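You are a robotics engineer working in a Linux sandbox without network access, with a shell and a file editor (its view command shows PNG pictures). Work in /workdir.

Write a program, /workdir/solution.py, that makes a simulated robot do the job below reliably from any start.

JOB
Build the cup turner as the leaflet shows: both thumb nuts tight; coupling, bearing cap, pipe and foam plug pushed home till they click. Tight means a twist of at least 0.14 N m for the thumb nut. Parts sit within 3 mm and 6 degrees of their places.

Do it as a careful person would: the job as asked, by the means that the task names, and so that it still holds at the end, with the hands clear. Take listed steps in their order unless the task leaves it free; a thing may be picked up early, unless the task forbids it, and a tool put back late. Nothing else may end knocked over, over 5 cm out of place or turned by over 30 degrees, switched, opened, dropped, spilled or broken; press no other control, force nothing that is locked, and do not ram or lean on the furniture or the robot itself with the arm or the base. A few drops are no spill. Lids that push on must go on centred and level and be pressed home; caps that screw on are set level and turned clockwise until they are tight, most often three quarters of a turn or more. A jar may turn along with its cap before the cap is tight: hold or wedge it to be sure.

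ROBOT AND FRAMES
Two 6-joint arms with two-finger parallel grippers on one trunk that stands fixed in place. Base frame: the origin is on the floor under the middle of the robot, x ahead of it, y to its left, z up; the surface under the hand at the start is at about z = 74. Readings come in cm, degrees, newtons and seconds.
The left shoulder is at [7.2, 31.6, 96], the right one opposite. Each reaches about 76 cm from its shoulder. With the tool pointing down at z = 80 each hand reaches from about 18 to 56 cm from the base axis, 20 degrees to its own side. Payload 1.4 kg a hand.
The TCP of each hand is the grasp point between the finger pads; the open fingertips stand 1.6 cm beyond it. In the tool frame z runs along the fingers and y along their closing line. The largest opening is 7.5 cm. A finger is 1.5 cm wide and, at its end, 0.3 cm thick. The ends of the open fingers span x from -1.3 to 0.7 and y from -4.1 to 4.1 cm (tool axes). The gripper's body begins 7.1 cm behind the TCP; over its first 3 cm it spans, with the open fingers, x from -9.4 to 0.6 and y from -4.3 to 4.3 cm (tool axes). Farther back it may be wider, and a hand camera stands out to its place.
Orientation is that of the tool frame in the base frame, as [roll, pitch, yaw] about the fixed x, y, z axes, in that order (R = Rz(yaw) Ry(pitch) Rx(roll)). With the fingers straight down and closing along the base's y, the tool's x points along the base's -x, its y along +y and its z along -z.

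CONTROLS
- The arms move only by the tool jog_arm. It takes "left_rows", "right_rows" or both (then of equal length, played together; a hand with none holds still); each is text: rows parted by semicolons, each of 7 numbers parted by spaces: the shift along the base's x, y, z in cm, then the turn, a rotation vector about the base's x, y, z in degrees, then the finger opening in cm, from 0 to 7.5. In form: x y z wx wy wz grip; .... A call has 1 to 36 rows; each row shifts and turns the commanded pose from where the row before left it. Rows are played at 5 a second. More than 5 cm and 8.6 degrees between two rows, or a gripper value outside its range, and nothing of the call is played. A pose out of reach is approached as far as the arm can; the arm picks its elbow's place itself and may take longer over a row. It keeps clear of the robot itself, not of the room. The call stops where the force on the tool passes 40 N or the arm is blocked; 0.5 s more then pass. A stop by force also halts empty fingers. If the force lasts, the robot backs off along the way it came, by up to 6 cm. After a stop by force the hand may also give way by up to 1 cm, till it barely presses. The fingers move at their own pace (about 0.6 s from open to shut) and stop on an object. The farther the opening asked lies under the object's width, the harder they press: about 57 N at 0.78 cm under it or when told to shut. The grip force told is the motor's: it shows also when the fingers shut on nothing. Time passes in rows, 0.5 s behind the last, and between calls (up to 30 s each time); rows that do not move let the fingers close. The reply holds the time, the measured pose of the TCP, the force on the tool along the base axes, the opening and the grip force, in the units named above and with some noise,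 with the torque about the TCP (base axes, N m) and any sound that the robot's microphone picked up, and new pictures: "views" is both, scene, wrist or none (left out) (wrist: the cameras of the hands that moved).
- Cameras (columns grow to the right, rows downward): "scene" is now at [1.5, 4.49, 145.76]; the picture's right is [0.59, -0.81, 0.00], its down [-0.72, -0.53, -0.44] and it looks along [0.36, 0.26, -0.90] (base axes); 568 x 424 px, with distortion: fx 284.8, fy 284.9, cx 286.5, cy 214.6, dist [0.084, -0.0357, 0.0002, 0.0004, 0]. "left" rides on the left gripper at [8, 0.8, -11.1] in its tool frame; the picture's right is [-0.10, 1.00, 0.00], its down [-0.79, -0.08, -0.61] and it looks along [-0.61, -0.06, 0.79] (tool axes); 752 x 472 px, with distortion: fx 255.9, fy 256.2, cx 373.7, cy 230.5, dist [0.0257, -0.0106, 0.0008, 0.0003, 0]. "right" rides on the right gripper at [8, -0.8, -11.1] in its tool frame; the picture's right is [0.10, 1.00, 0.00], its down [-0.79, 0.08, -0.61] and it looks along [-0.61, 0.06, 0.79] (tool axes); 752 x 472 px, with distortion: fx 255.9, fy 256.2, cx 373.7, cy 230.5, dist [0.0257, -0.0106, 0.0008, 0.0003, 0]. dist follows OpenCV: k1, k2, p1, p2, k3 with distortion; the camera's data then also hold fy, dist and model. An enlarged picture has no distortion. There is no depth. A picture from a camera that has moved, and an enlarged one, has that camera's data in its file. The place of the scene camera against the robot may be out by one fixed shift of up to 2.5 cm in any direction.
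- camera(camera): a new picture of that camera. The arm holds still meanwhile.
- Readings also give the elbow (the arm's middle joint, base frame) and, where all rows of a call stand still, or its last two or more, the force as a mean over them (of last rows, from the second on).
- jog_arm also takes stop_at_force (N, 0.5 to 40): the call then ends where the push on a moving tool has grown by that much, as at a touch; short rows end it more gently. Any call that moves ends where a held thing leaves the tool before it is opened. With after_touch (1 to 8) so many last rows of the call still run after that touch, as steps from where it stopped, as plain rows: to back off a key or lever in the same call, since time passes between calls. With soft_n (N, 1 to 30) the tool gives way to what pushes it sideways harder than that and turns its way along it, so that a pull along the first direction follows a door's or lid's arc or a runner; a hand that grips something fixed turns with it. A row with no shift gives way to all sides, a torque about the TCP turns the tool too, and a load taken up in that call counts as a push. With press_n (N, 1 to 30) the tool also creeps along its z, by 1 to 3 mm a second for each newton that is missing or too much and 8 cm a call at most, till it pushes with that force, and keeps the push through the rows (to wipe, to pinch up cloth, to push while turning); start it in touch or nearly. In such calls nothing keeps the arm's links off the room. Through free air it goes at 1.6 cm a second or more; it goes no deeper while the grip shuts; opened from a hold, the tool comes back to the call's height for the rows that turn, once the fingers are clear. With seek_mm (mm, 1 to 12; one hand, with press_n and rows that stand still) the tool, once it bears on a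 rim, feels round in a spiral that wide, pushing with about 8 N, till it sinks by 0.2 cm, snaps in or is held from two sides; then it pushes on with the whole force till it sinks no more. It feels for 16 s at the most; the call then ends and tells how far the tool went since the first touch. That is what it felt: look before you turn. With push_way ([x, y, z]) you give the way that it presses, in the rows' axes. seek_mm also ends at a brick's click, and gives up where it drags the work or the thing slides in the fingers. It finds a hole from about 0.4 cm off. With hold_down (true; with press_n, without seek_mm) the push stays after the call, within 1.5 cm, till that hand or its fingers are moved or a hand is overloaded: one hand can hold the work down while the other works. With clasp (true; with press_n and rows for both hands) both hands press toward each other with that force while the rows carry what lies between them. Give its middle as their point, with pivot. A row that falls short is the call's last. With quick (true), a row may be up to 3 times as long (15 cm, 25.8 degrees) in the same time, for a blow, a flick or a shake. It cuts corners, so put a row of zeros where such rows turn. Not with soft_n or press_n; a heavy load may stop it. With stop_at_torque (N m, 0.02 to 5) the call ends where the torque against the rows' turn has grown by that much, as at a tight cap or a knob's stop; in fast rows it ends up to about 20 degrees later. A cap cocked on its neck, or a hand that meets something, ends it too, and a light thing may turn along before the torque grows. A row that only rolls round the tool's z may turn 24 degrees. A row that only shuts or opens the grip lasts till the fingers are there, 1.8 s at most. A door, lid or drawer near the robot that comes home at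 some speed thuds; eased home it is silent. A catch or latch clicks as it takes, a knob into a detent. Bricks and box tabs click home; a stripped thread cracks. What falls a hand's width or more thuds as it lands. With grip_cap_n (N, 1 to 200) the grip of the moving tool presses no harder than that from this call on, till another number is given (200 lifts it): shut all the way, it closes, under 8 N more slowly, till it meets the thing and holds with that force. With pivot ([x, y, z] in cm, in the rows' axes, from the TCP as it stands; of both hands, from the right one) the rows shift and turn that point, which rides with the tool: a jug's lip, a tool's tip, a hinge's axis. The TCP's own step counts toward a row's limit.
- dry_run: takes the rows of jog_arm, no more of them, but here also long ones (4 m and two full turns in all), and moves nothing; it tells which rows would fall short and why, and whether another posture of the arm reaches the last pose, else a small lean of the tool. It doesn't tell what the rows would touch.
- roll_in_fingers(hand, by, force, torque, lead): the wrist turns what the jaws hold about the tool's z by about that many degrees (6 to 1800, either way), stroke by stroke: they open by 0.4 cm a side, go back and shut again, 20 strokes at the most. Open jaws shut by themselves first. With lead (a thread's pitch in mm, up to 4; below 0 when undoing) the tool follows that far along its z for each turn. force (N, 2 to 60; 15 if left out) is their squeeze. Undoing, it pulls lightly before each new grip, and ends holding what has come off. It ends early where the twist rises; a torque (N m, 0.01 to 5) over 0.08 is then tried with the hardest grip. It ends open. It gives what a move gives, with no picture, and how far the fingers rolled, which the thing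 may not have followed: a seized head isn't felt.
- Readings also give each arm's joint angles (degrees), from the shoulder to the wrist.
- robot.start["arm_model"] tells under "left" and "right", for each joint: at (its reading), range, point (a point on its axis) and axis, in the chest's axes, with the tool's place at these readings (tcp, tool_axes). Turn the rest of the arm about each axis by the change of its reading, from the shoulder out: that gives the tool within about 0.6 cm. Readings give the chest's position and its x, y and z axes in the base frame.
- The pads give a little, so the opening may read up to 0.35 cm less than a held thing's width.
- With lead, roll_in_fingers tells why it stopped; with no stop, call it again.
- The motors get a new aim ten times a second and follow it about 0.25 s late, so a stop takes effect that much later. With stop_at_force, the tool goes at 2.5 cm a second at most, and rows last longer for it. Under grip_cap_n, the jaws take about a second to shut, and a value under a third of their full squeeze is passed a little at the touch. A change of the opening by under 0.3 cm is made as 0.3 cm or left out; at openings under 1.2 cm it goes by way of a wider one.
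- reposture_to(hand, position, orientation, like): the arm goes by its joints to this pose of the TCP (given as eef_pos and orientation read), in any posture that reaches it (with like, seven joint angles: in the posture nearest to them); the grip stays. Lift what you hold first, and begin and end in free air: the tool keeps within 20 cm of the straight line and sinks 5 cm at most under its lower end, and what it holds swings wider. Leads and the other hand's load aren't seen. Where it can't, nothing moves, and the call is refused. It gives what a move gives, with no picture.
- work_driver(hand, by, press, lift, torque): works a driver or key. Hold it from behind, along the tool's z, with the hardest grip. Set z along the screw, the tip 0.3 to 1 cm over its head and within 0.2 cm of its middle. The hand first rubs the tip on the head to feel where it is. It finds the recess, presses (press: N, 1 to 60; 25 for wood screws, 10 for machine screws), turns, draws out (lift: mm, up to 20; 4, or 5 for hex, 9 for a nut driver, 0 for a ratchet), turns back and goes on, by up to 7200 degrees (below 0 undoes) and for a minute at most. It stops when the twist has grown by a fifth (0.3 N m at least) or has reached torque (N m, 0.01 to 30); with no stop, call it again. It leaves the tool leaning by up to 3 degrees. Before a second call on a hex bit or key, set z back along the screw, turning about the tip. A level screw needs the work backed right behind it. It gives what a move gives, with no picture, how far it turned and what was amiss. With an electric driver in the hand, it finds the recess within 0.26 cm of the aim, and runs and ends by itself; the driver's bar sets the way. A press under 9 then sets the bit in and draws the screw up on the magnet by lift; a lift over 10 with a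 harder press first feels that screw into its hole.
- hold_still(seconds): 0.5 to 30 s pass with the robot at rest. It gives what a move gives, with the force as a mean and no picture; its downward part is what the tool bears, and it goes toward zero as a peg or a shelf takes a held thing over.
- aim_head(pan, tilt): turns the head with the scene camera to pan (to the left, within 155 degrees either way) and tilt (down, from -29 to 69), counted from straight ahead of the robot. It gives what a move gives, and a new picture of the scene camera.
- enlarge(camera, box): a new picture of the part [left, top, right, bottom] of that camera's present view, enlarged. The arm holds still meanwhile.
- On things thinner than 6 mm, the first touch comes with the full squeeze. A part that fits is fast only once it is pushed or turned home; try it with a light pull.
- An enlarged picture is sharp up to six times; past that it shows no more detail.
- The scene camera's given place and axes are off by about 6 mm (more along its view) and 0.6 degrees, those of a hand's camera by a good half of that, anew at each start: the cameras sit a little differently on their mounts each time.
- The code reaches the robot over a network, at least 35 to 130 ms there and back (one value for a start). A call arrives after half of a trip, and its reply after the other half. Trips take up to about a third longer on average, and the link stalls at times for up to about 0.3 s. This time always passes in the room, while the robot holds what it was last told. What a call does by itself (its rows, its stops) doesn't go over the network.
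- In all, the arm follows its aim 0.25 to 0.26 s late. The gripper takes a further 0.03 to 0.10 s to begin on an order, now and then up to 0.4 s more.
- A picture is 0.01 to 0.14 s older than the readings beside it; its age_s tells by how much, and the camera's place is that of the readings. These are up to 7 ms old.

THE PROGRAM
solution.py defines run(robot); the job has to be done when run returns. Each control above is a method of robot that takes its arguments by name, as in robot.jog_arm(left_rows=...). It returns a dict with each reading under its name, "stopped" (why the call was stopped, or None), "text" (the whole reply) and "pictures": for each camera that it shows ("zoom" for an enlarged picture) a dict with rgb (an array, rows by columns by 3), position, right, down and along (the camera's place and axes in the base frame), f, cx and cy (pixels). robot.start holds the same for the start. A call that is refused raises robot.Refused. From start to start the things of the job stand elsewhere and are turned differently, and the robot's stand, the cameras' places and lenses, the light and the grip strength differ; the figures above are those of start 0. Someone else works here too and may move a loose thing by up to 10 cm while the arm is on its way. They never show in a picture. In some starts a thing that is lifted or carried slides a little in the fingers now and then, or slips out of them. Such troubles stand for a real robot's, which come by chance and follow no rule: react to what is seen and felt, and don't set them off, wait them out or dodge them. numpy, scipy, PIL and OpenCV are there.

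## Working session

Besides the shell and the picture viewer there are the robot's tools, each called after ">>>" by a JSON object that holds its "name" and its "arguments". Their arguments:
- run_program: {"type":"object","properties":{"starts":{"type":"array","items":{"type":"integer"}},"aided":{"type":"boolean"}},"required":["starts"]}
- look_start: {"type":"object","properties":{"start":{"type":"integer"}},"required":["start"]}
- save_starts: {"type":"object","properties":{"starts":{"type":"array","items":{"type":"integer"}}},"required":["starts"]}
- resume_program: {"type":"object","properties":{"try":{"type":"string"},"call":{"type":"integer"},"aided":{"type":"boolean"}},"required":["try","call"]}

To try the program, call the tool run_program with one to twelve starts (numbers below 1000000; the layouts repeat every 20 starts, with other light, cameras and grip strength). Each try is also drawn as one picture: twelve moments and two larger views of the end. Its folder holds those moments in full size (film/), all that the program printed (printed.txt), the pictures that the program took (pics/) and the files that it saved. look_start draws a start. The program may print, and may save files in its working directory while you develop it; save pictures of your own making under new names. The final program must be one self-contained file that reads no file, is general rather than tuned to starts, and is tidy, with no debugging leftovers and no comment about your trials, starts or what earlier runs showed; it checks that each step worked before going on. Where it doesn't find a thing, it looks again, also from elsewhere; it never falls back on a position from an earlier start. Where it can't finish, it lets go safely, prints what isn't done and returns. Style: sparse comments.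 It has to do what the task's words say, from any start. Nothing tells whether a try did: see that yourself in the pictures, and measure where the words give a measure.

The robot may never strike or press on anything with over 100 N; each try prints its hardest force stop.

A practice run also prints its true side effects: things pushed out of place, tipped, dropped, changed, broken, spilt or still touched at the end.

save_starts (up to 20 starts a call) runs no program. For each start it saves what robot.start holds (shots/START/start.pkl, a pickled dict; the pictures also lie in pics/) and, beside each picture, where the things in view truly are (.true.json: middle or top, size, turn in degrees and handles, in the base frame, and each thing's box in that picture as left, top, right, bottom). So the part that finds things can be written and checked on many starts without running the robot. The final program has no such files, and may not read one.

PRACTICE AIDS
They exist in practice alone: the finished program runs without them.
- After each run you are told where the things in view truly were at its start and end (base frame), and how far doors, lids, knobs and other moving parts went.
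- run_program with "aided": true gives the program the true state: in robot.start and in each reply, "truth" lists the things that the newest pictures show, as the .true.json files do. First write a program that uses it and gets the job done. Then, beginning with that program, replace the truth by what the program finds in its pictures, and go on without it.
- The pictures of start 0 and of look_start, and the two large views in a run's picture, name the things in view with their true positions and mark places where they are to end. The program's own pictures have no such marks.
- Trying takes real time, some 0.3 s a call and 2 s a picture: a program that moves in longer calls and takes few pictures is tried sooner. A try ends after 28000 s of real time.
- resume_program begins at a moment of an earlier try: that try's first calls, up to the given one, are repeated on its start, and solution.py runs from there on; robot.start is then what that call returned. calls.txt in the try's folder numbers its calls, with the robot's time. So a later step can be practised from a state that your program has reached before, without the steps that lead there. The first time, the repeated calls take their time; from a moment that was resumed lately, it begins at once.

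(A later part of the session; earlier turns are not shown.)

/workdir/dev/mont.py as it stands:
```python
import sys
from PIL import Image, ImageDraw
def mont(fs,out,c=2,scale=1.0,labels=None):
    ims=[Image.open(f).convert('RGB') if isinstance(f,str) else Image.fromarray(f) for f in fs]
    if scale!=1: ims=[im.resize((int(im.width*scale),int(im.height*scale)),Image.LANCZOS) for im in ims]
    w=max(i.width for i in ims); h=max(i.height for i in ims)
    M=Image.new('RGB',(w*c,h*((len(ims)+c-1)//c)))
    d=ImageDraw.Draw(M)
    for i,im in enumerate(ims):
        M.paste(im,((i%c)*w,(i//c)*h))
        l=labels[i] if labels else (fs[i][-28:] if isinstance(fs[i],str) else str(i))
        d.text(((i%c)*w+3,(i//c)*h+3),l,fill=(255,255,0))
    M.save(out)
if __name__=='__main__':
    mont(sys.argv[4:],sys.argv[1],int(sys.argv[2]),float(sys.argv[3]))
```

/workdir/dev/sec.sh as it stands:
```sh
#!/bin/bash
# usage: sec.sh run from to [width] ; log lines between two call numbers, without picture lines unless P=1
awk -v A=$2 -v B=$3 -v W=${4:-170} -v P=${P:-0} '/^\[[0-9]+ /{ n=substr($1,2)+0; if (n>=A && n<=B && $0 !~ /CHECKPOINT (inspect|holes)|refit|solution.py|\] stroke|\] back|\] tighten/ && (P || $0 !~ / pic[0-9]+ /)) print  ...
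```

```bash
cd /workdir && cat src/j_hand.py
```

```text
# ---------------------------------------------------------------- taking and placing

# gates: how far short of its seat a part's tip meets something. proud: how far short it stays under a light push.
# within, astray: how near to that it has to come, along and across its way. force: the most that a push fit is given.
# spare: room for shut fingers.
Seat = namedtuple('Seat', 'host at way gates tip scatter proud within astray force spare',
                  defaults=[0, 0.2, 1.0, 0, 0.05])
SEATS = {
    'motor upright': Seat('base', (-11.5, 0, 2.1), -Z, [1.5], (0, 0, -1.5), (0.1, 0.1, 0)),
    'pipe upright': Seat('base', (-0.5, 0, 2.1), -Z, [1.5], (0, 0, -1.5), (0.1, 0.1, 0)),
    'drip tray': Seat('base', (8.49, 0, 2.6), -Z, [0.4], (0, 0, -0.9), (0.12, 0.12, 0), 0, 0.13),
    'motor': Seat('motor upright', (0.02, 0, 7.5), -Z, [3.4], (0, 0, 0), (0.12, 0.05, 0)),
    'clamp bar': Seat('motor upright', (0, 0, 10.5), -Z, [2.15], (0, 0, -0.6), (0.1, 0.1, 0)),
    'first nut': Seat('motor upright', (0, 3.7, 11.75), -Z, [0.96], (0, 0, -0.65), (0.1, 0.1, 0), 0.62, 0.11, 0.2),
    'second nut': Seat('motor upright', (0, -3.7, 11.75), -Z, [0.96], (0, 0, -0.65), (0.1, 0.1, 0), 0.62, 0.11, 0.2),
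    'coupling': Seat('motor', (3.35, 0, 0), -X, [1.25], (-1.8, 0, 0), (0, 0.15, 0.15), 0.93, 0.2, 0.8, 10),
    'bush': Seat('pipe upright', (0, 0, 7.5), -Z, [2.35], (0, 0, 0), (0.1, 0.02, 0)),
    'bearing cap': Seat('pipe upright', (0, 0, 9.7), -Z, [1.0], (0, 0, 0), (0.1, 0.12, 0), 0.13, 0.3, 1.1, 23, 0.3),
    'pipe': Seat('coupling', (10, 0, 0), -X, [8.55, 1.8], (-10, 0, 0), (0, 0.2, 0.2), 0.9, 0.45, 0.8, 20),
    'foam plug': Seat('pipe', (8.8, 0, 0), -X, [3.4], (-2.2, 0, 0), (0, 0.2, 0.2), 0.5, 1.0, 0.8, 16),
}
LEAN = 4.2  # degrees by which the motor upright gives way in its slot
MARGINS = 1.1, 0.5  # between an open finger and the part
Way = namedtuple('Way', 'cost arm pick meeting place opening', defaults=[None] * 5)


class Planner(Finder):
    def __init__(self, robot):
        super().__init__(robot)
        self.whim = 0
        for shape in {thing.shape for thing in self.things.values()}:
            own, kept = Solids(shape.blocks), []
            for grip in shape.grips:
                hand = self.left.hand_balls(grip.width + 0.8)
                hand[hand[:, 2] < -3, 3] += 0.1
                if own.clearance(moved(grip.T, hand)) > 0.15:
                    kept.append(grip)
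            shape.grips = kept

    def seat(self, thing):
        """The pose that a part is to have, and the direction in which it goes there."""
        seat = SEATS[thing.name]
        host = self.things[seat.host].T
        if thing.name == 'pipe':
            host = pose(host[:3, 3], between(host[:3, 0], self.things['bush'].T[:3, 3] - host[:3, 3]) @ host[:3, :3])
        return host @ pose(seat.at), host[:3, :3] @ seat.way

    def way_out(self, thing):
        """The shift that frees a part from where it is."""
        return -self.seat(thing)[1] * (SEATS[thing.name].gates[0] + 2) if thing.fitted else 4 * Z

    def picks(self, arm, thing, shift=(0, 0, 0)):
        """The grips with which an arm holds a part, or can pick it up where it is or that far off."""
        if isinstance(thing.parent, Arm):
            return [Grip(inv(thing.local), arm.width)] * (thing is arm.held)
        twins, room = thing.twins, self.room(arm, (thing, self.other(arm)))
        station = Station(arm, thing.shape.grips, shifted(thing.T, shift) @ twins, self.way_out(thing), room, MARGINS,
                          spare=SEATS[thing.name].spare if thing.fitted else 0.05)
        return [grip._replace(T=twins[t] @ grip.T, cost=grip.cost + self.whim * self.belief.random.random())
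                for t, grip in station.offers()]

    @contextlib.contextmanager
    def foreseen(self, thing):
        """Pictures the parts that come before this one as fitted."""
        parts = [self.things[name] for name in itertools.takewhile(thing.name.__ne__, SEATS)]
        saved = [(part.parent, part.local, part.known) for part in parts]
        for part in parts:
            part.parent, part.local, part.known = self.things[SEATS[part.name].host], pose(SEATS[part.name].at), True
        try:
            yield
        finally:
            for part, state in zip(parts, saved):
                part.parent, part.local, part.known = state

    def handy(self, thing, shift=(0, 0, 0)):
        """Whether a part, where it is or that far off, can be picked up when its turn comes."""
        with self.foreseen(thing):
            return any(len(self.picks(arm, thing, shift)) > 1 for arm in self.arms)

    def target(self, arm, thing, grips):
        (T, way), seat, room = self.seat(thing), SEATS[thing.name], self.room(arm, (thing, self.other(arm)))
        push = 16 * way if seat.force else None
        return Station(arm, grips, T @ thing.twins, -way * (seat.gates[0] + 2), room, (0.45,), push, seat.spare)

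    def free_spots(self, thing):
        """Points on the table or a board with room for the thing."""
        size, found = thing.shape.mesh.radius + 1.5, []
        places = [b for board in self.boards() if board.kit for name, at in board.kit[0].items()
                  for b in carried(self.things[name].shape.blocks, board.T @ board.kit[1] @ pose(at))]
        for support in [self.table] + self.boards():
            spots = np.insert(PLAN[::8, ::8].reshape(-1, 2), 2, self.top_of(support) + 0.5, 1)
            free = Solids(self.clutter((thing, support)) + places).distances(spots).min(0) > size + 1
            if support is self.table:
                free &= spots[:, 0] > self.front() + size + 2
            else:
                free &= (np.abs(apply(inv(support.T), spots)) < support.shape.mesh.corners.max(0) - size)[:, :2].all(1)
            found += list(spots[free & (spots[:, 0] > 24)] - 0.5 * Z)
        return found

    def shelf(self, thing, fitters, anyhow=False):
        """An outlet of places where a part may be put down, each with the cost of going on from there."""
        def remoteness(spot):
            return sum(max(norm((spot - a.shoulder)[:2]) - 44, 0) for a in self.arms) + abs(spot[0] - 36) / 4

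        def outlet(arm, _, grips):
            station = Station(arm, grips, (places[:, None] @ thing.twins).reshape(-1, 4, 4), 4 * Z, rooms[arm], (0.45,))
            station.rough += np.repeat(onward, len(thing.twins))
            return station

        shape, spots = thing.shape, []
        for spot in sorted(self.free_spots(thing), key=remoteness):
            if len(spots) < 6 and all(norm(spot - other) > 5 for other in spots):
                spots.append(spot)
        yaws = about(2, np.arange(0, 180 if len(thing.twins) <= 4 else 1, 30))
        lies = [shifted(T, height * Z) for T in shape.stands for height in (0.4, 1.1)] if anyhow else shape.stands[:1]
        places = np.reshape([shifted(yaw @ T, spot) for T in lies for spot in spots for yaw in yaws], (-1, 4, 4))
        rooms = {arm: self.room(arm, (thing, self.other(arm))) for arm in self.arms}
        onward = np.full(len(places), 25.0)
        with self.foreseen(thing):
            for arm in fitters:
                target = self.target(arm, thing, shape.grips)
                wanted = [grip for _, grip in target.offers()]
                stations = [Station(arm, wanted, T @ thing.twins, 4 * Z, target.room, MARGINS) for T in places]
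                onward = np.minimum(onward, [station.cheapest()[2].cost for station in stations])
        return outlet

    def way(self, thing, picks, outlet, arms):
        """The cheapest way to bring a part to an outlet with one of the arms, straight or from hand to hand."""
        ways = []
        for arm in arms:
            station = outlet(arm, thing, picks[arm])
            g, t, grip = station.cheapest()
            if g is not None:
                ways.append(Way(grip.cost, arm, picks[arm][g], None, station.places[t], grip.opening))
        if all(way.cost > 18 for way in ways):
            rooms = {arm: self.room(arm, (thing, self.other(arm))) for arm in self.arms}
            for taker, giver in zip(arms, map(self.other, arms)):
                takes = [grip for _, grip in outlet(taker, thing, thing.shape.grips).offers()] if picks[giver] else []
                spare = 0.15 + 0.15 * (self.whim % 3)
                found = meeting(thing.twins, giver, picks[giver], taker, takes, rooms, self.table.T[2, 3], spare)
                if found.T is not None:
                    ways.append(Way(found.cost + 3, giver, found.given, found))
        say('ways', thing.name, outlet.__name__, [len(p) for p in picks.values()], [(w.cost, w.arm.side, bool(w.meeting)) for w in ways])
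        return min(ways, key=lambda way: way.cost, default=None)

    def sweep(self, thing, way, length):
        """The arm, its first pose and its opening for pushing a part that far along the table, if there is room."""
        own, floor = Solids(carried(thing.shape.blocks, thing.T)), self.top_of(thing.parent) + 0.35
        fork = min(0.5 * np.ptp(thing.corners() @ np.cross(Z, way)), 4)
        rooms = {arm: self.room(arm, (thing, self.other(arm))) for arm in self.arms}
        shifts = np.array([k * (length + 0.7) * way + h * Z for k in np.linspace(0, 1, 5) for h in (0, 4)])
        for opening, side, lean, flip, arm in itertools.product((fork, 0), (0, -12, 12), (0, -15, 15, -30, 30, -45, 45),
                                                                HALF_TURN, self.arms):
            R = rot(heading(way) * Z) @ rot(side * X) @ rot((180 + lean) * Y)
            hand, T = arm.hand_balls(opening), pose(thing.middle(), R) @ flip @ pose(-TIP * Z)
            T[2, 3] += floor - moved(T, hand[hand[:, 2] > 0])[:, 2].min()
            while own.clearance(moved(T, hand)) < 0.6:
                T = shifted(T, -0.2 * way)
            poses = shifted(np.tile(T, (len(shifts), 1, 1)), shifts)
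            if arm.ease(poses).min() > 4 and all(self.clearance(arm, rooms[arm], q, hand) > 0.25
                                                 for q in arm.readings_for(poses)):
                return arm, T, opening

    def sweeps(self, thing):
        """Pushes that keep a part on what it lies on; first those that are sure to bring it within grip."""
        support, axis = thing.parent, thing.T[:3, 2]
        clutter, body = Solids(self.clutter((thing, support))), moved(thing.T, thing.shape.balls)
        ways = about(2, heading(support.T[:3, 0]) + 15 * self.belief.random.permutation(24))[:, :3, 0]
        least, rolls = min(clutter.clearance(body) - 0.15, 0.3), 'nut' in thing.name and abs(axis[2]) < 0.3
        for (sure, length), way in itertools.product(((1, 4), (1, 7), (1, 10), (0, 3)), ways):
            goal = thing.middle() + length * way
            if (self.under(thing, goal, 1.5 * (support is not self.table)) == [support]
                    and goal[0] > min(self.front() + 2, thing.middle()[0]) and (not rolls or abs(way @ axis) > 0.8)
                    and all(clutter.clearance(moved(pose(k * way), body)) > least for k in range(1, length + 1))
                    and (not sure or self.handy(thing, length * way))):
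                found = self.sweep(thing, way, length)
                if found:
                    yield *found, length * way


class Handler(Planner):
    def leave(self, arm):
        """Backs out of a tight place."""
        shift, arm.exit = arm.exit, None
        if shift is not None:
            self.slide(arm, shifted(arm.T, shift), 0.8)

    def take(self, arm, thing, grip):
        """Closes the fingers on a thing."""
        self.travel(arm, thing.T @ grip.T @ BACK_OFF, grip.opening)
        least = 0.3 - 0.06 * self.whim  # a part may hardly show in the hand's shadow
        self.expect(thing, self.picture(arm.side), least=least)
        arm.exit = -4.5 * arm.T[:3, 2]
        other = self.other(arm)
        stood = other.forward(other.q)
        for back in (3.2, 1.5) if thing is other.held else (1.5,):
            self.slide(arm, thing.T @ grip.T @ pose(-back * Z))
            point = (thing.T @ grip.T)[:3, 3]
            self.expect(thing, self.picture(arm.side, np.clip(thing.corners(), point - 6, point + 6), 2.0), 0.1, least)
            if back > 2:
                self.settle(arm, thing.T @ grip.T @ pose(-back * Z), 0.15)
        self.slide(arm, thing.T @ grip.T @ pose(-0.3 * Z), 0.5)
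        if thing is other.held and norm(gap(stood, other.forward(other.q))[:3]) > 0.9:
            raise Trouble('the hands meet')
        if thing.name == 'base':
            self.settle(arm, thing.T @ grip.T @ pose(-0.6 * Z), 0.13)
            self.feed(arm, thing.T @ grip.T, -3 * Z)
        else:
            self.settle(arm, thing.T @ grip.T, 0.13)
        soft = thing.name == 'foam plug'
        self.fingers(arm, (grip.width - 1.2) * soft, grip_cap_n=7 if soft else 200)
        if soft:
            self.jog({arm: [arm.aim] * 5})
        say('gripped', thing.name, grip.width, arm.opening, gap(thing.T @ grip.T, arm.T))
        if not grip.width - 0.7 - soft < arm.opening < grip.width + 0.3:
            thing.doubtful = not (thing.fitted or isinstance(thing.parent, Arm))
            raise Trouble(f'the fingers missed the {thing.name}')
        self.attach(thing, arm, (1, 0, 1, 0, 1, 0), (0.04, 0.04, 0.04, 0.7, 0.7, 0.7))
        pads = thing.local @ grip.T
        thing.local = pose(pads[:3, 3] * (1, 0, 1), between(pads[:3, 1], Y) @ pads[:3, :3]) @ inv(grip.T)
        arm.held, arm.width, arm.hold, arm.exit, thing.fitted = thing, grip.width, arm.opening, None, False
        if soft:
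            squash = np.diag([1, arm.opening / grip.width, 1])
            thing.item = Item(thing.shape.mesh, thing, pose(R=grip.T[:3, :3] @ squash @ grip.T[:3, :3].T))

    def let_go(self, arm, opening):
        with contextlib.suppress(Trouble):
            self.shake(arm, arm.q[None], 3)
        self.fingers(arm, opening, grip_cap_n=200)
        thing, arm.held, arm.exit = arm.held, None, -4.5 * arm.T[:3, 2]
        thing.item = Item(thing.shape.mesh, thing)

    def weigh_hold(self, arm, own, before):
        """Settles with a second camera whether a part whose edges fit poorly has slid, or is the other way round."""
        thing, camera = arm.held, 'scene'
        if not self.in_view(camera, thing.middle(), thing.shape.mesh.radius, 0.4):
            self.witness(arm, thing.middle())
            camera = self.other(arm).side
        pics = [own, self.picture(camera, thing.corners(), 3)] if self.in_view(camera, thing.middle(), 2) else [own]
        down, start, found = unit(-arm.T[2, :3] * (1, 0, 1)), self.belief.state(), []
        slides = np.arange(0, min(1.2 * thing.shape.mesh.radius, 3.1), 0.6)
        for local in [thing.local, *(shifted(before, slide * down) for slide in slides), *before @ thing.shape.flips]:
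            self.belief.restore(start)
            thing.local = local
            self.belief.loosen(thing, thing.play())
            scores = [self.match(pic).get(thing, (0.3, 0))[0] for pic in pics]
            doubt = 0.03 * norm(gap(before, thing.local)[:3]) + 0.06 * (norm(gap(before, local)[3:]) > 90)
            found.append((np.mean(scores) - doubt, self.belief.state()))
            say('      weigh', camera, gap(before, thing.local), scores)
        self.belief.restore(max(found, key=lambda entry: entry[0])[1])

    def check_hold(self, arm, *others):
        """Looks how the part sits in the fingers, and tells whether it has stayed as it was."""
        thing, before = arm.held, arm.held.local
        if arm.opening < arm.hold - 0.6:
            raise Trouble(f'the {thing.name} has slipped out')
        pic = self.picture(arm.side)
        if self.refit(thing, pic)[0] < 0.47 or norm(gap(before, thing.local)[:3]) > 0.5:
            self.weigh_hold(arm, pic, before)
        for other in others:
            self.expect(other, pic, 0.05)
        slip = gap(before, thing.local)
        say('hold', slip, arm.opening - arm.hold)
        return norm(slip[:3]) < 0.5 and norm(slip[3:]) < 8

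    def feed(self, arm, T, force):
        """Creeps to the pose T, and pushes there with that force."""
        path = arm.line(T, max(0.2, norm(gap(arm.T, T)[:3]) / 16))
        lead = arm.give(path[-1], arm.T[:3, 3], force)
        self.shake(arm, np.concatenate([path, path[-1] + np.outer((0.35, 0.7, 1), lead)]), 4)

    def comes_along(self, arm, host):
        """Whether the part that bore the held one has been lifted with it."""
        pic, start, scores = self.picture(arm.side), self.belief.state(), []
        for rise in (0, -self.short(arm.held) * self.seat(arm.held)[1]):
            host.local = inv(host.parent.T) @ shifted(host.T, rise)
            scores.append(self.match(pic).get(host, (0, 0))[0])
            self.belief.restore(start)
        say('comes along', scores)
        return scores[1] > scores[0] + 0.1

    def pick_up(self, arm, thing, grip):
        self.park(self.other(arm))
        shift = self.way_out(thing)
        host, lay, fitted = thing.parent, thing.T, thing.fitted
        self.take(arm, thing, grip)
        start = arm.T
        self.shake(arm, arm.line(shifted(start, 1.2 * unit(shift)), 0.6), 3)
        say('lifted', arm.force, gap(start, arm.T))
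        stuck = arm.force @ unit(shift) < -5.5 and not self.whim % 2
        if stuck or fitted and shift[2] > 1 and self.comes_along(arm, host):
            self.slide(arm, start, 0.6)
            self.let_go(arm, grip.opening)
            self.deposit(thing, host, lay, spread(0.2, 2), arm)
            thing.fitted = fitted
            raise Trouble(f'the {thing.name} does not come free')
        self.slide(arm, shifted(start, shift), 0.7)

    def hand_over(self, giver, thing, found):
        taker = self.other(giver)
        self.park(taker)
        self.travel(giver, found.T @ found.given.T)
        if self.check_hold(giver):
            self.take(taker, thing, found.taken)
            giver.held, giver.exit = None, -4.5 * giver.T[:3, 2]
            self.fingers(giver, giver.width + 0.8, grip_cap_n=200)
            self.leave(giver)
            self.park(giver)

    def put_down(self, arm, thing, T, opening):
        support = self.under(thing, T[:3, 3], 0)[0]
        local = inv(support.T) @ T

        def above(height):
            return shifted(support.T @ local, height * Z) @ inv(thing.local)

        self.travel(arm, above(4))
        self.check_hold(arm)
        arm.exit = 4 * Z
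        self.slide(arm, above(0.8), 0.7)
        self.feed(arm, above(-0.25), -2 * Z)
        self.let_go(arm, opening)
        fall = apply(support.T @ local, thing.shape.mesh.corners)[:, 2].min() - self.top_of(support)
        self.deposit(thing, support, shifted(support.T @ local, -fall * Z), (0.3, 0.3, 0.04, 0.5, 0.5, 3), arm)
        thing.doubtful = fall > 0.3
        self.leave(arm)
        self.expect(thing, self.picture(arm.side))

    def nudge(self, thing, arm, T, opening, shift):
        """Pushes a part that no grip gets at to a place where one does."""
        say('nudge', thing.name, arm.side, shift, T[:3, 2], opening)
        local = inv(thing.T) @ T
        self.park(self.other(arm))
        self.travel(arm, shifted(T, 4 * Z), opening)
        self.expect(thing, self.picture(arm.side))
        arm.exit = 4 * Z
        self.slide(arm, shifted(thing.T @ local, 0.8 * Z), 0.7)
        self.settle(arm, thing.T @ local, 0.15)
        self.slide(arm, shifted(thing.T @ local, shift + 0.7 * unit(shift)), 0.5)
        self.slide(arm, shifted(arm.T, -unit(shift)), 0.5)
        self.deposit(thing, thing.parent, shifted(thing.T, shift), (0.8, 0.8, 0.1, 1, 1, 10), arm)
        thing.doubtful = True
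        self.leave(arm)

    def find_at_seat(self, thing):
        """Looks whether a part that was lost close to its seat has stayed there."""
        (T, way), seat, last = self.seat(thing), SEATS[thing.name], thing.T
        if norm((last - T)[:3, 3]) < seat.gates[0] + 4 and T[2, 3] > self.table.T[2, 3] + 5:
            camera, _ = self.look_at(thing, 24, 50, point=T[:3, 3] + 3 * Z)
            self.register(self.picture(camera))
            pic = self.picture(camera, apply(T, thing.shape.mesh.corners), 2)
            for short in (seat.proud, seat.gates[-1]):
                self.put(thing, self.things[seat.host], shifted(T, -short * way), spread(0.15, 2))
                score, count = self.refit(thing, pic)
                if score > 0.5 and count > 40 and norm((thing.T - T)[:3, 3]) < short + 0.5:
                    thing.fitted = True
                    return
            self.put(thing, self.table, last, spread(0, 0))
            thing.known = False

    def locate(self, thing):
        if not self.confirm(thing) and thing.parent and thing.name in SEATS:
            with contextlib.suppress(Trouble):
                self.find_at_seat(thing)
        if not thing.known:
            self.search([thing], thing.middle() if thing.parent else None)
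        if not thing.known:
            raise Trouble(f'the {thing.name} is not found')

    def advance(self, thing, picks, fitters, way=None):
        """Takes the next step of a way; without one, the part is laid down or pushed for a new grip."""
        way = way or any(picks.values()) and self.way(thing, picks, self.shelf(thing, fitters), self.arms)
        sweep = not (way or thing.fitted or isinstance(thing.parent, Arm)) and next(self.sweeps(thing), None)
        if any(picks.values()) and not way and not sweep:
            way = self.way(thing, picks, self.shelf(thing, [], True), self.arms)
        if sweep:
            self.nudge(thing, *sweep)
        elif not way:
            thing.known = thing.fitted or isinstance(thing.parent, Arm)
            raise Trouble(f'no grip is found for the {thing.name}')
        elif way.arm.held is not thing:
            self.pick_up(way.arm, thing, way.pick)
        elif way.meeting:
            self.hand_over(way.arm, thing, way.meeting)
        else:
            self.put_down(way.arm, thing, way.place, way.opening)

    def make_way(self, thing):
        """Moves a loose part aside if the work would shut it in."""
        for _ in range(8):
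            if not isinstance(thing.parent, Arm) and thing.known and self.handy(thing):
                return
            if thing.known and not thing.doubtful:
                self.advance(thing, {arm: self.picks(arm, thing) for arm in self.arms}, self.arms)
            self.locate(thing)

    def fetch(self, thing, fitters):
        """Brings a part to just before its seat; tells the arm that holds it, and its place and opening there."""
        for _ in range(10):
            self.locate(thing)
            picks = {arm: self.picks(arm, thing) for arm in self.arms}
            way = self.way(thing, picks, self.target, fitters)
            if way and way.arm.held is thing and not way.meeting:
                twin = inv(self.seat(thing)[0]) @ way.place
                self.park(self.other(way.arm))
                self.travel(way.arm, self.offered(thing, twin, SEATS[thing.name].gates[0] + 2))
                if self.check_hold(way.arm, self.things['base']):
                    return way.arm, twin, way.opening
            else:
                self.advance(thing, picks, fitters, way)
        raise Trouble(f'no grip is found for the {thing.name}')

    def short(self, thing):
        """How far the part's tip is from its seat along the way in."""
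        (T, way), tip = self.seat(thing), SEATS[thing.name].tip
        return (apply(T, tip) - apply(thing.T, tip)) @ way

    def lean(self, name):
        """How far the lean of its upright has taken a part toward the pipe's end."""
        seat = SEATS[name]
        return (apply(self.things[seat.host].local, seat.at) - seat.at - SEATS[seat.host].at)[0]

    def offered(self, thing, twin, short, aside=(0, 0, 0)):
        """The tool's pose with the held part that far short of its seat."""
        T, way = self.seat(thing)
        return shifted(T @ pose(aside) @ twin, -way * short) @ inv(thing.local)

    def witness(self, arm, tip):
        """Has the other hand look at a point from across this hand's line of sight."""
        other, sight = self.other(arm), unit(tip - arm.camera.T[:3, 3])
        if other.exit is None and not (self.in_view(other.side, tip, 2) and norm(tip - other.camera.T[:3, 3]) < 36):
            ahead = self.seat(arm.held)[1] * np.clip(self.short(arm.held) + 1, 0, 11)
            later = [b for shift in (ahead / 2, ahead, -4 * Z) for b in carried(arm.blocks(), pose(shift))]
            with contextlib.suppress(Trouble):
                self.look_at(arm.held, 22, 60, np.cross(sight, Z), [sight], tip, later)
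                self.register(self.picture(other.side))

    def watch_tip(self, arm, thing, all_eyes):
        tip = apply(thing.T, SEATS[thing.name].tip)
        own = self.in_view(arm.side, tip, 1)
        self.close_look(arm.side, tip, 3 if own else 30)
        if all_eyes or thing.name == 'bearing cap':
            self.witness(arm, tip)
        if all_eyes or not own:
            for camera in (self.other(arm).side, 'scene'):
                if self.in_view(camera, tip, 2):
                    self.close_look(camera, tip, 5)

    def insert(self, arm, thing, twin):
        """Feeds the held part into its seat with a light push, trying a little to the side where it catches."""
        seat, way = SEATS[thing.name], self.seat(thing)[1]
        bite = 0.6 if seat.way[2] else 1.6

        def reaches(short, within, aside, force):
            self.feed(arm, self.offered(thing, twin, short - 0.15, aside), force * way)
            say('fed', self.short(thing), arm.force, inv(self.seat(thing)[0])[:3, :3] @ (thing.T - self.seat(thing)[0])[:3, 3])
            off = norm(np.cross(apply(thing.T, seat.tip) - apply(self.seat(thing)[0], seat.tip), way))
            return self.short(thing) < short + within and off < seat.astray + 0.02 * attempt or self.clicked()

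        for gate, end in zip(seat.gates, [g + 0.6 for g in seat.gates[1:]] + [seat.proud]):
            within, force = (seat.within, 3) if gate == seat.gates[-1] else (0.9, 0.5)
            arm.exit = -way * (seat.gates[0] + 2 - gate)
            for attempt in range(18):
                a = attempt * 2.4
                aside = np.array([np.cos(a), np.sin(a), np.cos(a)]) * seat.scatter * np.sqrt(attempt / 3)
                if attempt % 6 == 0:
                    self.slide(arm, self.offered(thing, twin, gate + 0.5), 0.6)
                    if attempt:
                        self.check_hold(arm)
                    self.watch_tip(arm, thing, attempt > 0)
                    self.settle(arm, self.offered(thing, twin, gate + 0.3, aside), 0.08, apply(thing.T, seat.tip))
                else:
                    self.shake(arm, arm.line(self.offered(thing, twin, gate + 0.3, aside), 0.4), 5)
                    self.settle(arm, self.offered(thing, twin, gate + 0.3, aside), 0.16, apply(thing.T, seat.tip))
                say('try', attempt, aside, self.short(thing))
                give = 7.5 * LEAN * RAD + self.lean('motor') if gate == seat.gates[-1] and not seat.way[2] else 0
                if gate - end > 1.5 * bite:
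                    if not reaches(gate - 0.8 * bite, 0.24, aside, 0.5):
                        continue
                    aside = 0 * aside
                if reaches(end - give, within, aside, force):
                    break
            else:
                raise Trouble(f'the {thing.name} does not go in')
        arm.exit = -way * (seat.gates[0] + 2 - self.short(thing))

    def release(self, arm, thing, opening, short=0.0):
        """Lets go of a part that is in its seat, or that far short of it, and looks whether it stays there."""
        self.let_go(arm, opening)
        T, way = self.seat(thing)
        self.put(thing, self.things[SEATS[thing.name].host], shifted(T, -short * way), spread(0.1, 1.5))
        thing.fitted = True
        self.leave(arm)
        self.expect(thing, self.picture(arm.side))
        miss = gap(shifted(self.seat(thing)[0], -short * way), thing.T)
        say(thing.name, 'sits', miss)
        if norm(miss[:3]) > 0.35 + short / 2 or thing.shape.apart(T, thing.T) > 9:
            raise Trouble(f'the {thing.name} does not sit right')
```

```bash
cd /workdir && cat src/i_plan.py; grep -n "bearing cap" -A14 src/c_parts.py | head -70; dev/sec.sh 069_start119 470 600 170 | grep -v route | head -70
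```

```text
# ---------------------------------------------------------------- choosing grips

class Station:
    """Where an arm may grip a thing that stands at one of the places, and that comes or leaves by the shift way."""

    def __init__(self, arm, grips, places, way, room, margins, push=None, spare=0.05):
        self.arm, self.grips, self.places, self.room = arm, grips, places, room
        self.way, self.margins, self.spare = way, margins, spare
        self.poses = self.places @ np.array([grip.T for grip in self.grips]).reshape(-1, 1, 4, 4)
        self.rough = np.full(self.poses.shape[:2], np.inf)
        down = self.poses[..., 2, 2] < 0.3
        poses = self.poses[down]
        ease = np.min([arm.ease(P) for P in (poses, shifted(poses, way), poses @ BACK_OFF)], 0)
        cost = (angle(poses[:, :3, 2], -Z) / 35) ** 2 + 14 / np.maximum(ease, 1)
        if push is not None:
            cost += np.abs(arm.give(arm.readings_for(poses), poses[:, :3, 3], push)).max(1) / 4
        self.rough[down] = np.where(ease > 3.5, cost, np.inf)

    def check(self, g, t):
        """The added cost of a tight place, and the opening that fits there."""
        arm, P = self.arm, self.poses[g, t]
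        poses = np.array([P, P @ pose((0, 0, -1.5)), P @ BACK_OFF, shifted(P, self.way / 2), shifted(P, self.way)])
        if self.room.clearance(moved(P, arm.hand_balls(self.grips[g].width)), 1.5) < self.spare:
            return np.inf, None
        for k, margin in enumerate(self.margins):
            opening = min(self.grips[g].width + 2 * margin, WIDEST)
            hand, least = arm.hand_balls(opening), np.inf
            for T in poses:
                least = min(least, self.room.clearance(moved(T, hand), 1.5))
                if least < 0.1:
                    break
            else:
                least = min(least, self.room.clearance(arm.link_balls(arm.inverse(P)), 2.5) - 1,
                            *(TRUNK.clearance(moved(T, hand)) for T in arm.forward(arm.readings_for(poses[::2]))))
            if least >= 0.1:
                return 0.45 / (least + 0.1) + 0.8 * k, opening
        return np.inf, None

    def serve(self, g):
        """The best place for one grip, and the grip with its cost and opening there."""
        place, grip = None, self.grips[g]._replace(cost=np.inf)
        for t in np.argsort(self.rough[g])[:12]:
            cost = self.grips[g].cost + self.rough[g, t]
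            if cost + 0.3 >= grip.cost:
                break
            extra, opening = self.check(g, t)
            if cost + extra < grip.cost:
                place, grip = t, grip._replace(cost=cost + extra, opening=opening)
        return place, grip

    def offers(self):
        return [(place, grip) for place, grip in map(self.serve, range(len(self.grips))) if place is not None]

    def cheapest(self):
        """The number of the cheapest grip with its place and its data there, if any grip serves."""
        found = None, None, Grip(None, None, np.inf)
        bounds = [grip.cost + rough.min(initial=np.inf) + 0.3 for grip, rough in zip(self.grips, self.rough)]
        for g in np.argsort(bounds):
            if bounds[g] >= found[2].cost:
                break
            found = min(found, (g, *self.serve(g)), key=lambda entry: entry[2].cost)
        return found


Meeting = namedtuple('Meeting', 'cost given taken T')
SPINS = np.array([pose(R=R) for R in Rotation.random(3000, random_state=0).as_matrix()])
VENUES = np.array(list(itertools.product((32, 39, 46), (-10, 0, 10, 20), (13, 18, 24))))


def hand_gap(giver, given, taker, taken):
    """The least distance between two hands while one takes a thing over from the other."""
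    held, hand, least = giver.outline(given.width + 0.8), taker.hand_balls(taken.opening), np.inf
    for back, away in ((0, 0), (1.5, 0), (4.5, 0), (0, 1.5), (0, 4.5)):
        least = min(least, held.clearance(moved(pose(away * Z) @ inv(given.T) @ taken.T @ pose(-back * Z), hand), 1))
        if least < 0.15:
            break
    return least


def venue(hands, level):
    """The cost and pose of a thing at which two hands, each given as arm, grip and room, can hold it together."""
    cost = sum((angle(SPINS[:, :3, :3] @ grip.T[:3, 2], (0.3, 0.65 * arm.sign, -0.7)) / 45) ** 2
               for arm, grip, _ in hands)
    spins = np.argsort(cost)[:200]
    poses = shifted(np.repeat(SPINS[spins, None], len(VENUES), 1), VENUES + level * Z).reshape(-1, 4, 4)
    cost = (cost[spins, None] + VENUES[:, 2] / 6 + np.abs(VENUES[:, 0] - 40) / 10).ravel()
    for arm, grip, _ in hands:
        ease = np.minimum(arm.ease(poses @ grip.T), arm.ease(poses @ grip.T @ BACK_OFF))
        cost += np.where(ease > 6, 14 / np.maximum(ease, 1), np.inf)
    for k in np.argsort(cost)[:min(np.isfinite(cost).sum(), 60)]:
        gaps = []
        for (arm, grip, room), (other, opposite, _) in (hands, hands[::-1]):
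            T, links = poses[k] @ grip.T @ pose(-2 * Z), Solids(other.link_blocks(other.inverse(poses[k] @ opposite.T)))
            rows = np.concatenate([moved(T, arm.hand_balls(grip.width + 1)), arm.link_balls(arm.inverse(T))])
            gaps += [room.clearance(rows), links.clearance(rows), TRUNK.clearance(moved(T, arm.body_balls))]
        if min(gaps) > 2.5:
            return cost[k], poses[k]
    return np.inf, None


def meeting(twins, giver, picks, taker, takes, rooms, level, spare):
    """The cheapest way to pass a thing from a hand with one of the picks to a hand with one of the takes."""
    takes = [grip._replace(T=twin @ grip.T, opening=min(grip.width + 1.3, WIDEST)) for grip in takes for twin in twins]
    best, tried = Meeting(np.inf, None, None, None), 0
    if not picks or not takes:
        return best
    spreads = angle(np.array([grip.T[:3, 2] for grip in picks])[:, None], np.array([grip.T[:3, 2] for grip in takes]))
    costs = np.add.outer([grip.cost for grip in picks], [grip.cost for grip in takes]) + ((spreads - 105) / 60) ** 2
    costs[spreads < 55] = np.inf
    for i, j in zip(*np.unravel_index(np.argsort(costs, axis=None)[:6000], costs.shape)):
        if costs[i, j] + 5 >= best.cost or tried > 40:
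            break
        least = hand_gap(giver, picks[i], taker, takes[j])
        if least >= spare and costs[i, j] + 0.6 / least + 4.4 < best.cost:
            tried += 1
            cost, T = venue([(giver, picks[i], rooms[giver]), (taker, takes[j], rooms[taker])], level)
            best = min(best, Meeting(costs[i, j] + 0.6 / least + cost, picks[i], takes[j], T), key=lambda m: m.cost)
    return best
195:        'bush': make_bush(), 'drip tray': make_tray(), 'bearing cap': beam(1.2, 8, 1.4, 3.0, EITHER_SIDE, 'red'),
196-        'clamp bar': beam(1.8, 10, 1.2, 3.7, HALF_TURN, 'brown'), 'first nut': nut, 'second nut': nut,
197-    }
[475 1144s] gripped bearing cap 1.20 1.07 [ 0.13 0.05 0.11 0.26 -0.23 -0.23]
[478 1154s] ways bearing cap target (0 1) ((17.01 right True))
[480 1163s] again False (base PU bush B2 pipe foam)
[480 1163s] hold [-0.05 0.04 0.02 -0.21 2.31 0.11] 0.00
[484 1176s] again False (cap)
[487 1182s] again False (pipe)
[490 1193s] gripped bearing cap 1.20 2.05 [-0. -0.07 -0.03 0.09 -0.31 0.18]
[490 1193s] TROUBLE the fingers missed the bearing cap
[494 1197s] ways bearing cap target (0 1) ((17.14 right True))
[497 1210s] hold [-0.1 0.01 0.04 -0.07 -2.61 -0.07] 0.00
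[512 1244s] gripped bearing cap 1.20 1.07 [-0.02 -0.07 0.07 -0.11 -0.04 -0.12]
[515 1256s] ways bearing cap target (1 0) ()
[515 1256s] ways bearing cap outlet (1 0) ((8.18 left False))
[517 1264s] hold [-0.08 -0.01 -0.07 0.06 -0.39 0.09] 0.00
[523 1274s] ways bearing cap target (28 0) ((4.56 left False))
[530 1287s] gripped bearing cap 1.20 1.07 [ 0.06 -0.05 -0.02 -0.07 -0.19 -0.02]
[531 1289s] lifted [-2.3 0. -0.5] [-0.21 -0.12 0.62 0.08 0.49 -0.07]
[532 1290s] ways bearing cap target (1 0) ((2.59 left False))
[534 1295s] hold [ 0.07 -0.01 0.03 -0.05 0.05 0.07] 0.00
[539 1309s] again False (PU MU foam coup bush)
[543 1322s] try 0 [0. 0. 0.] 1.26
[544 1326s] fed -0.03 [-2.5 0.1 0.3] [ 0.17 0.12 -0.03]
[548 1330s] again False (PU MU motor foam coup bush cap n1 n2)
[548 1330s] bearing cap sits [ 0.27 0.01 0. -0.25 2.14 0.12]
[548 1330s] touch left 4.01 [ 0. -0. -1.] [ 0.04 -1. 0. ]
[554 1356s] press 0 0.31 [-0.03 0.11 0. ] [ 1.6 -0.3 1.1] None
[555 1357s] press 0 0.65 [-0.26 0.08 0.02] [0.4 0.4 0.1] None
[556 1359s] press 0 1.01 [-0.15 0.07 0.01] [ 0.3 0. -0.4] None
[557 1360s] press 0 1.26 [-0.06 0.1 0. ] [-1.2 -0.6 -0.2] None
[558 1362s] press 2 1.33 [-0.08 0.11 0. ] [0.8 0.4 2.7] None
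[559 1364s] press 4 1.37 [-0.05 0.15 0. ] [0.2 0.4 5.7] None
[560 1365s] press 6 1.43 [-0.05 0.23 0. ] [ 2. -0.1 9.8] None
[561 1367s] press 8 1.49 [-0.17 0.06 0.01] [-1.4 0.2 9.2] None
[562 1368s] press 10 1.49 [-0.12 0.11 0.01] [ 3. 0. 12.1] None
[563 1370s] press 12 1.56 [-0.2 0.17 0.01] [-0.1 -0.1 12.8] None
[564 1372s] press 14 1.59 [-0.17 0.15 0.01] [ 0.3 0. 15.3] None
[565 1373s] press 16 1.65 [-0.28 0.14 0.02] [ 0.1 0.7 17.5] None
[566 1375s] press 18 1.71 [-0.3 0.23 0.02] [-1.2 0.4 19.8] None
[567 1376s] press 20 1.85 [-0.44 0.18 0.03] [ 0.8 0.6 21.8] None
[568 1378s] press 22 2.04 [-0.5 0.2 0.03] [-0.2 1.3 23.5] None
[572 1385s] pressed 24 2.04 None False
[576 1390s] TROUBLE the bearing cap is not where it was
[582 1419s] outlook 0 left (cap)
[584 1419s] bearing cap [41. 20.25] ((49.51 1.07) (12.92 0.80))
[587 1423s] inspect bearing cap [ 0.52 0.44 -0.73] ((44.15 1.12 base 1 1) (25.92 0.91 base 89 1) (13.37 0.85 base 104 14))
[587 1423s] ways bearing cap target (0 0) ()
[587 1423s] TROUBLE no grip is found for the bearing cap
[590 1434s] outlook 0 left (cap)
[592 1434s] bearing cap [42.75 21.25] ((63.49 1.21) (4.09 0.81) (-6.67 0.33))
[595 1437s] inspect bearing cap [ 0.52 0.44 -0.73] ((40.08 1.12 base 1 1) (15.37 0.86 base 104 14) (11.46 0.85 base 90 0) (7.05 0.71 base 15 15))
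[595 1437s] ways bearing cap target (0 0) ()
[595 1437s] TROUBLE no grip is found for the bearing cap
[598 1448s] outlook 0 left (cap)
[600 1448s] bearing cap [42.75 21.25] ((35.33 0.90) (12.47 0.87) (-5.91 0.30))
```

```bash
cd /workdir && P=1 dev/sec.sh 069_start119 530 556 190 | grep -v route; sed -n 120,197p src/c_parts.py
```

```text
[530 1287s] gripped bearing cap 1.20 1.07 [ 0.06 -0.05 -0.02 -0.07 -0.19 -0.02]
[531 1289s] lifted [-2.3 0. -0.5] [-0.21 -0.12 0.62 0.08 0.49 -0.07]
[532 1290s] ways bearing cap target (1 0) ((2.59 left False))
[534 1295s] pic104 left x1.0 1.1s base:0.62/230(0.14) leaflet:0.71/76(0.19) B1:0.86/52(0.18) B2:0.84/139(0.14) PU:0.68/35(0.15) MU:0.64/77(0.15) motor:0.59/52(0.15) pipe:0.73/102(0.16) foa
[534 1295s] pic105 left x1.0 0.7s base:0.62/230(0.01) leaflet:0.72/76(0.01) B1:0.87/52(0.01) B2:0.84/139(0.01) PU:0.69/35(0.01) MU:0.65/77(0.02) motor:0.60/52(0.02) pipe:0.73/102(0.01) foa
[534 1295s] hold [ 0.07 -0.01 0.03 -0.05 0.05 0.07] 0.00
[536 1298s] pic106 left x3.0 0.5s base:0.68/131(0.03) leaflet:0.91/54(0.03) MU:0.82/12(0.04) coup:0.38/138(0.03) bush:0.62/101(0.03) tray:0.63/197(0.02) cap:0.67/149(0.06) L:0.55/253
[539 1309s] again False (PU MU foam coup bush)
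[539 1309s] pic107 right x1.0 2.5s base:0.71/143(1.29) leaflet:0.66/174(1.07) B1:0.65/57(1.25) PU:0.69/60(1.25) MU:0.61/41(1.34) motor:0.61/21(1.15) coup:0.69/28(1.20) bush:0.49/36(1.08) t
[543 1322s] try 0 [0. 0. 0.] 1.26
[544 1326s] fed -0.03 [-2.5 0.1 0.3] [ 0.17 0.12 -0.03]
[548 1330s] again False (PU MU motor foam coup bush cap n1 n2)
[548 1330s] pic108 left x1.0 7.2s leaflet:0.69/74(0.17) B2:0.85/140(0.18) pipe:0.74/104(0.15) L:0.71/143 B1:0.85/45(0.23) tray:0.54/172(0.77) base:0.59/222(0.76) PU:0.73/29(0.77) MU:0.67/7
[548 1330s] bearing cap sits [ 0.27 0.01 0. -0.25 2.14 0.12]
[548 1330s] touch left 4.01 [ 0. -0. -1.] [ 0.04 -1. 0. ]
[552 1350s] pic109 left x1.0 2.0s base:0.64/101(0.06) leaflet:0.86/148(0.13) B1:0.86/49(0.07) PU:0.64/54(0.05) MU:0.73/19(0.03) coup:0.43/26(0.03) bush:0.41/51(0.06) tray:0.65/133(0.09) ca
[554 1356s] press 0 0.31 [-0.03 0.11 0. ] [ 1.6 -0.3 1.1] None
[555 1357s] press 0 0.65 [-0.26 0.08 0.02] [0.4 0.4 0.1] None
[556 1359s] press 0 1.01 [-0.15 0.07 0.01] [ 0.3 0. -0.4] None

def make_coupling():
    profile = [(0, -0.6), (0.37, -0.6), (0.37, -1.65), (0.52, -1.8), (1.25, -1.8), (1.35, -1.7), (1.35, 1.8),
               (1.25, 1.8), (1.1, 1.65), (1.1, 0), (0, 0)]
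    return Shape(Mesh(lathe(profile, LEVEL)), [rod(1.35, -1.8, 1.8, LEVEL)],
                 [rest(Z, 1.35), rest(X, 1.8), rest(-X, 1.8)], grips((0.3, 0, 0), Y, 2.7, (0.8, 1.05)), ANY_ROLL)


def make_bush():
    half = [(1.14, -0.76), (1.29, -0.91), (1.8, -0.91), (1.8, -0.66), (1.45, -0.66)]
    profile = half + [(r, -z) for r, z in half[::-1]] + half[:1]
    holds = grips((0, 0, 0.9), X, 1.82) + grips((0, 0, 0), Y, 3.6, (0.9,), 3)
    return Shape(Mesh(lathe(profile, LEVEL)), [rod(1.8, -0.91, 0.91, LEVEL)], [rest(Z, 1.8), rest(X, 0.91)], holds,
                 [a @ b for a in ANY_ROLL for b in HALF_TURN])


def make_pipe():
    profile = [(0.8, -10), (0.97, -10), (1.07, -9.9), (1.07, 9.9), (0.97, 10), (0.8, 10), (0.8, -10)]
    band = [(1.02, 2.7), (1.075, 2.7), (1.075, 5.7), (1.02, 5.7)]
    holds = grips((1, 0, 0), Y, 2.14, (0.7, 1.0)) + grips((4, 0, 0), Y, 2.14, (0.7, 1.0), 1.5)
    return Shape(Mesh(lathe(profile, LEVEL, 28), lathe(band, LEVEL, 28)), [rod(1.07, -10, 10, LEVEL)],
                 [rest(Z, 1.07)], holds, ANY_ROLL, 'blue', Mesh(lathe(band, LEVEL, 12)).corners)


def make_foam():
    profile = [(0, 1.2), (1.09, 1.2), (1.09, -2.6), (1.29, -2.8), (2.7, -2.8), (2.9, -2.6), (2.9, 1.6), (2.4, 2.8),
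               (0, 2.8)]
    holds = [Grip(pose((0, 0, 2.9), rot(90 * Z) @ rot(180 * Y)) @ flip, 5.6, 0) for flip in HALF_TURN]
    return Shape(Mesh(lathe(profile, LEVEL)), [rod(2.9, -2.8, 2.8, LEVEL)], [rest(Z, 2.9), rest(X, 2.8), rest(-X, 2.8)],
                 holds, ANY_ROLL, 'green')


def make_tray():
    size = (-5.5, 5.5), (-2.8, 2.8), (-0.9, 0.9)
    holds = grips((0, 0, 0.2), Y, 5.6, (0.9, 1.2)) + grips((3, 0, 0.2), Y, 5.6, (0.9, 1.2), 1.5)
    holds += grips((0, 1.8, 0), Z, 1.8, cost=4) + grips((5.35, 0, 0.45), X, 0.3, (0.95,), 4)
    holds += grips((0, 2.65, 0.45), Y, 0.3, (0.95,), 2.5) + grips((2.5, 2.65, 0.45), Y, 0.3, (0.95,), 3.5)
    holds += grips((-2.5, 2.65, 0.45), Y, 0.3, (0.95,), 3.5)
    blocks = [block(*size[:2], (-0.9, -0.55))]
    for s in (-1, 1):
        blocks += [block((s * 5.2, s * 5.5), *size[1:]), block(size[0], (s * 2.5, s * 2.8), size[2])]
    return Shape(Mesh(plate(*size, [((-5.2, 5.2), (-2.5, 2.5), 1.45)])), blocks,
                 [rest(Z, 0.9), rest(-Z, 0.9), rest(Y, 2.8)], holds, HALF_TURN, 'pink')


def make_board():
    size = (-12, 12), (-14, 14), (0, 1.8)
    return Shape(Mesh(box(*size)), [block(*size)], [SAME], twins=HALF_TURN, colour='dark', top=1.8)


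def make_leaflet():
    lean = turn(-29 * X)
    sheet = Mesh([apply(lean, face) for face in box((-21, 21), (0, 0.05), (1.1, 30.8))])
    shape = Shape(sheet, carried([block((-22, 22), (-0.5, 12), (0, 31.5))], lean), [SAME], colour='print')
    shape.lies = list(about(2, np.arange(-130, -49, 5)))
    return shape


# Where the holders of the two parts boards keep a part, and the room that their rails take up
KITS = [{'pipe upright': (-1, 6, 1.8), 'motor upright': (-8, 6, 1.8), 'motor': (6.33, 6, 5)},
        {'pipe': (0, 9.5, 2.87), 'foam plug': (-6.7, 1.5, 4.7), 'coupling': (1.5, 1.5, 3.15), 'bush': (8.5, 1.5, 3.6)}]
HOLDERS = {name: kit for kit in KITS for name in kit}
RAILS = {'motor': [block((5.5, 7.2), (4.1, 7.9), (1.8, 3))], 'foam plug': [block((-9, -4.4), (-0.6, 3.6), (1.8, 2.25))],
         'pipe': [block((x - 1, x + 1), (7.3, 11.7), (1.8, 2.25)) for x in (-7, 7)],
         'coupling': [block((0.3, 2.7), (-1.2, 4.2), (1.8, 2.25))],
         'bush': [block((7.3, 9.7), (-1.5, 4.5), (1.8, 2.25))]}


def make_shapes():
    board, nut = make_board(), make_nut()
    return {
        'base': make_base(), 'leaflet': make_leaflet(), 'first board': board, 'second board': board,
        'pipe upright': upright(1.2, 9.0, 1.5, 0.1, 3.0, 10.0),
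        'motor upright': upright(1.8, 9.85, 2.53, 0.2, 3.7, 12.05),
        'motor': make_motor(), 'pipe': make_pipe(), 'foam plug': make_foam(), 'coupling': make_coupling(),
        'bush': make_bush(), 'drip tray': make_tray(), 'bearing cap': beam(1.2, 8, 1.4, 3.0, EITHER_SIDE, 'red'),
        'clamp bar': beam(1.8, 10, 1.2, 3.7, HALF_TURN, 'brown'), 'first nut': nut, 'second nut': nut,
    }
```

```bash
cd /workdir && grep -E 'pic10[6-9] ' runs/069_start119/log.txt | cut -c1-420; python dev/mont.py /tmp/m.png 2 1.0 runs/069_start119/v106.jpg runs/069_start119/v107.jpg runs/069_start119/v108.jpg runs/069_start119/v109.jpg
```

```text
[536 1298s]   pic106 left x3.0 0.5s base:0.68/131(0.03) leaflet:0.91/54(0.03) MU:0.82/12(0.04) coup:0.38/138(0.03) bush:0.62/101(0.03) tray:0.63/197(0.02) cap:0.67/149(0.06) L:0.55/253
[539 1309s]   pic107 right x1.0 2.5s base:0.71/143(1.29) leaflet:0.66/174(1.07) B1:0.65/57(1.25) PU:0.69/60(1.25) MU:0.61/41(1.34) motor:0.61/21(1.15) coup:0.69/28(1.20) bush:0.49/36(1.08) tray:0.68/98(1.18) cap:0.46/26(0.61) bar:0.68/27(1.12) n1:0.48/15(1.14) n2:0.59/16(1.07) R:0.64/158 B2:0.53/86(0.70) pipe:0.64/70(0.62) foam:0.74/61(1.07)
[548 1330s]   pic108 left x1.0 7.2s leaflet:0.69/74(0.17) B2:0.85/140(0.18) pipe:0.74/104(0.15) L:0.71/143 B1:0.85/45(0.23) tray:0.54/172(0.77) base:0.59/222(0.76) PU:0.73/29(0.77) MU:0.67/78(0.78) motor:0.63/49(0.77) foam:0.70/136(0.78) coup:0.68/65(0.80) bush:0.64/26(0.78) cap:0.40/54(0.76) bar:0.68/97(0.80) n1:0.68/49(0.81) n2:0.62/79(0.81)
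[552 1350s]   pic109 left x1.0 2.0s base:0.64/101(0.06) leaflet:0.86/148(0.13) B1:0.86/49(0.07) PU:0.64/54(0.05) MU:0.73/19(0.03) coup:0.43/26(0.03) bush:0.41/51(0.06) tray:0.65/133(0.09) cap:0.18/80(0.04) bar:0.58/11(0.03) L:0.65/140
```

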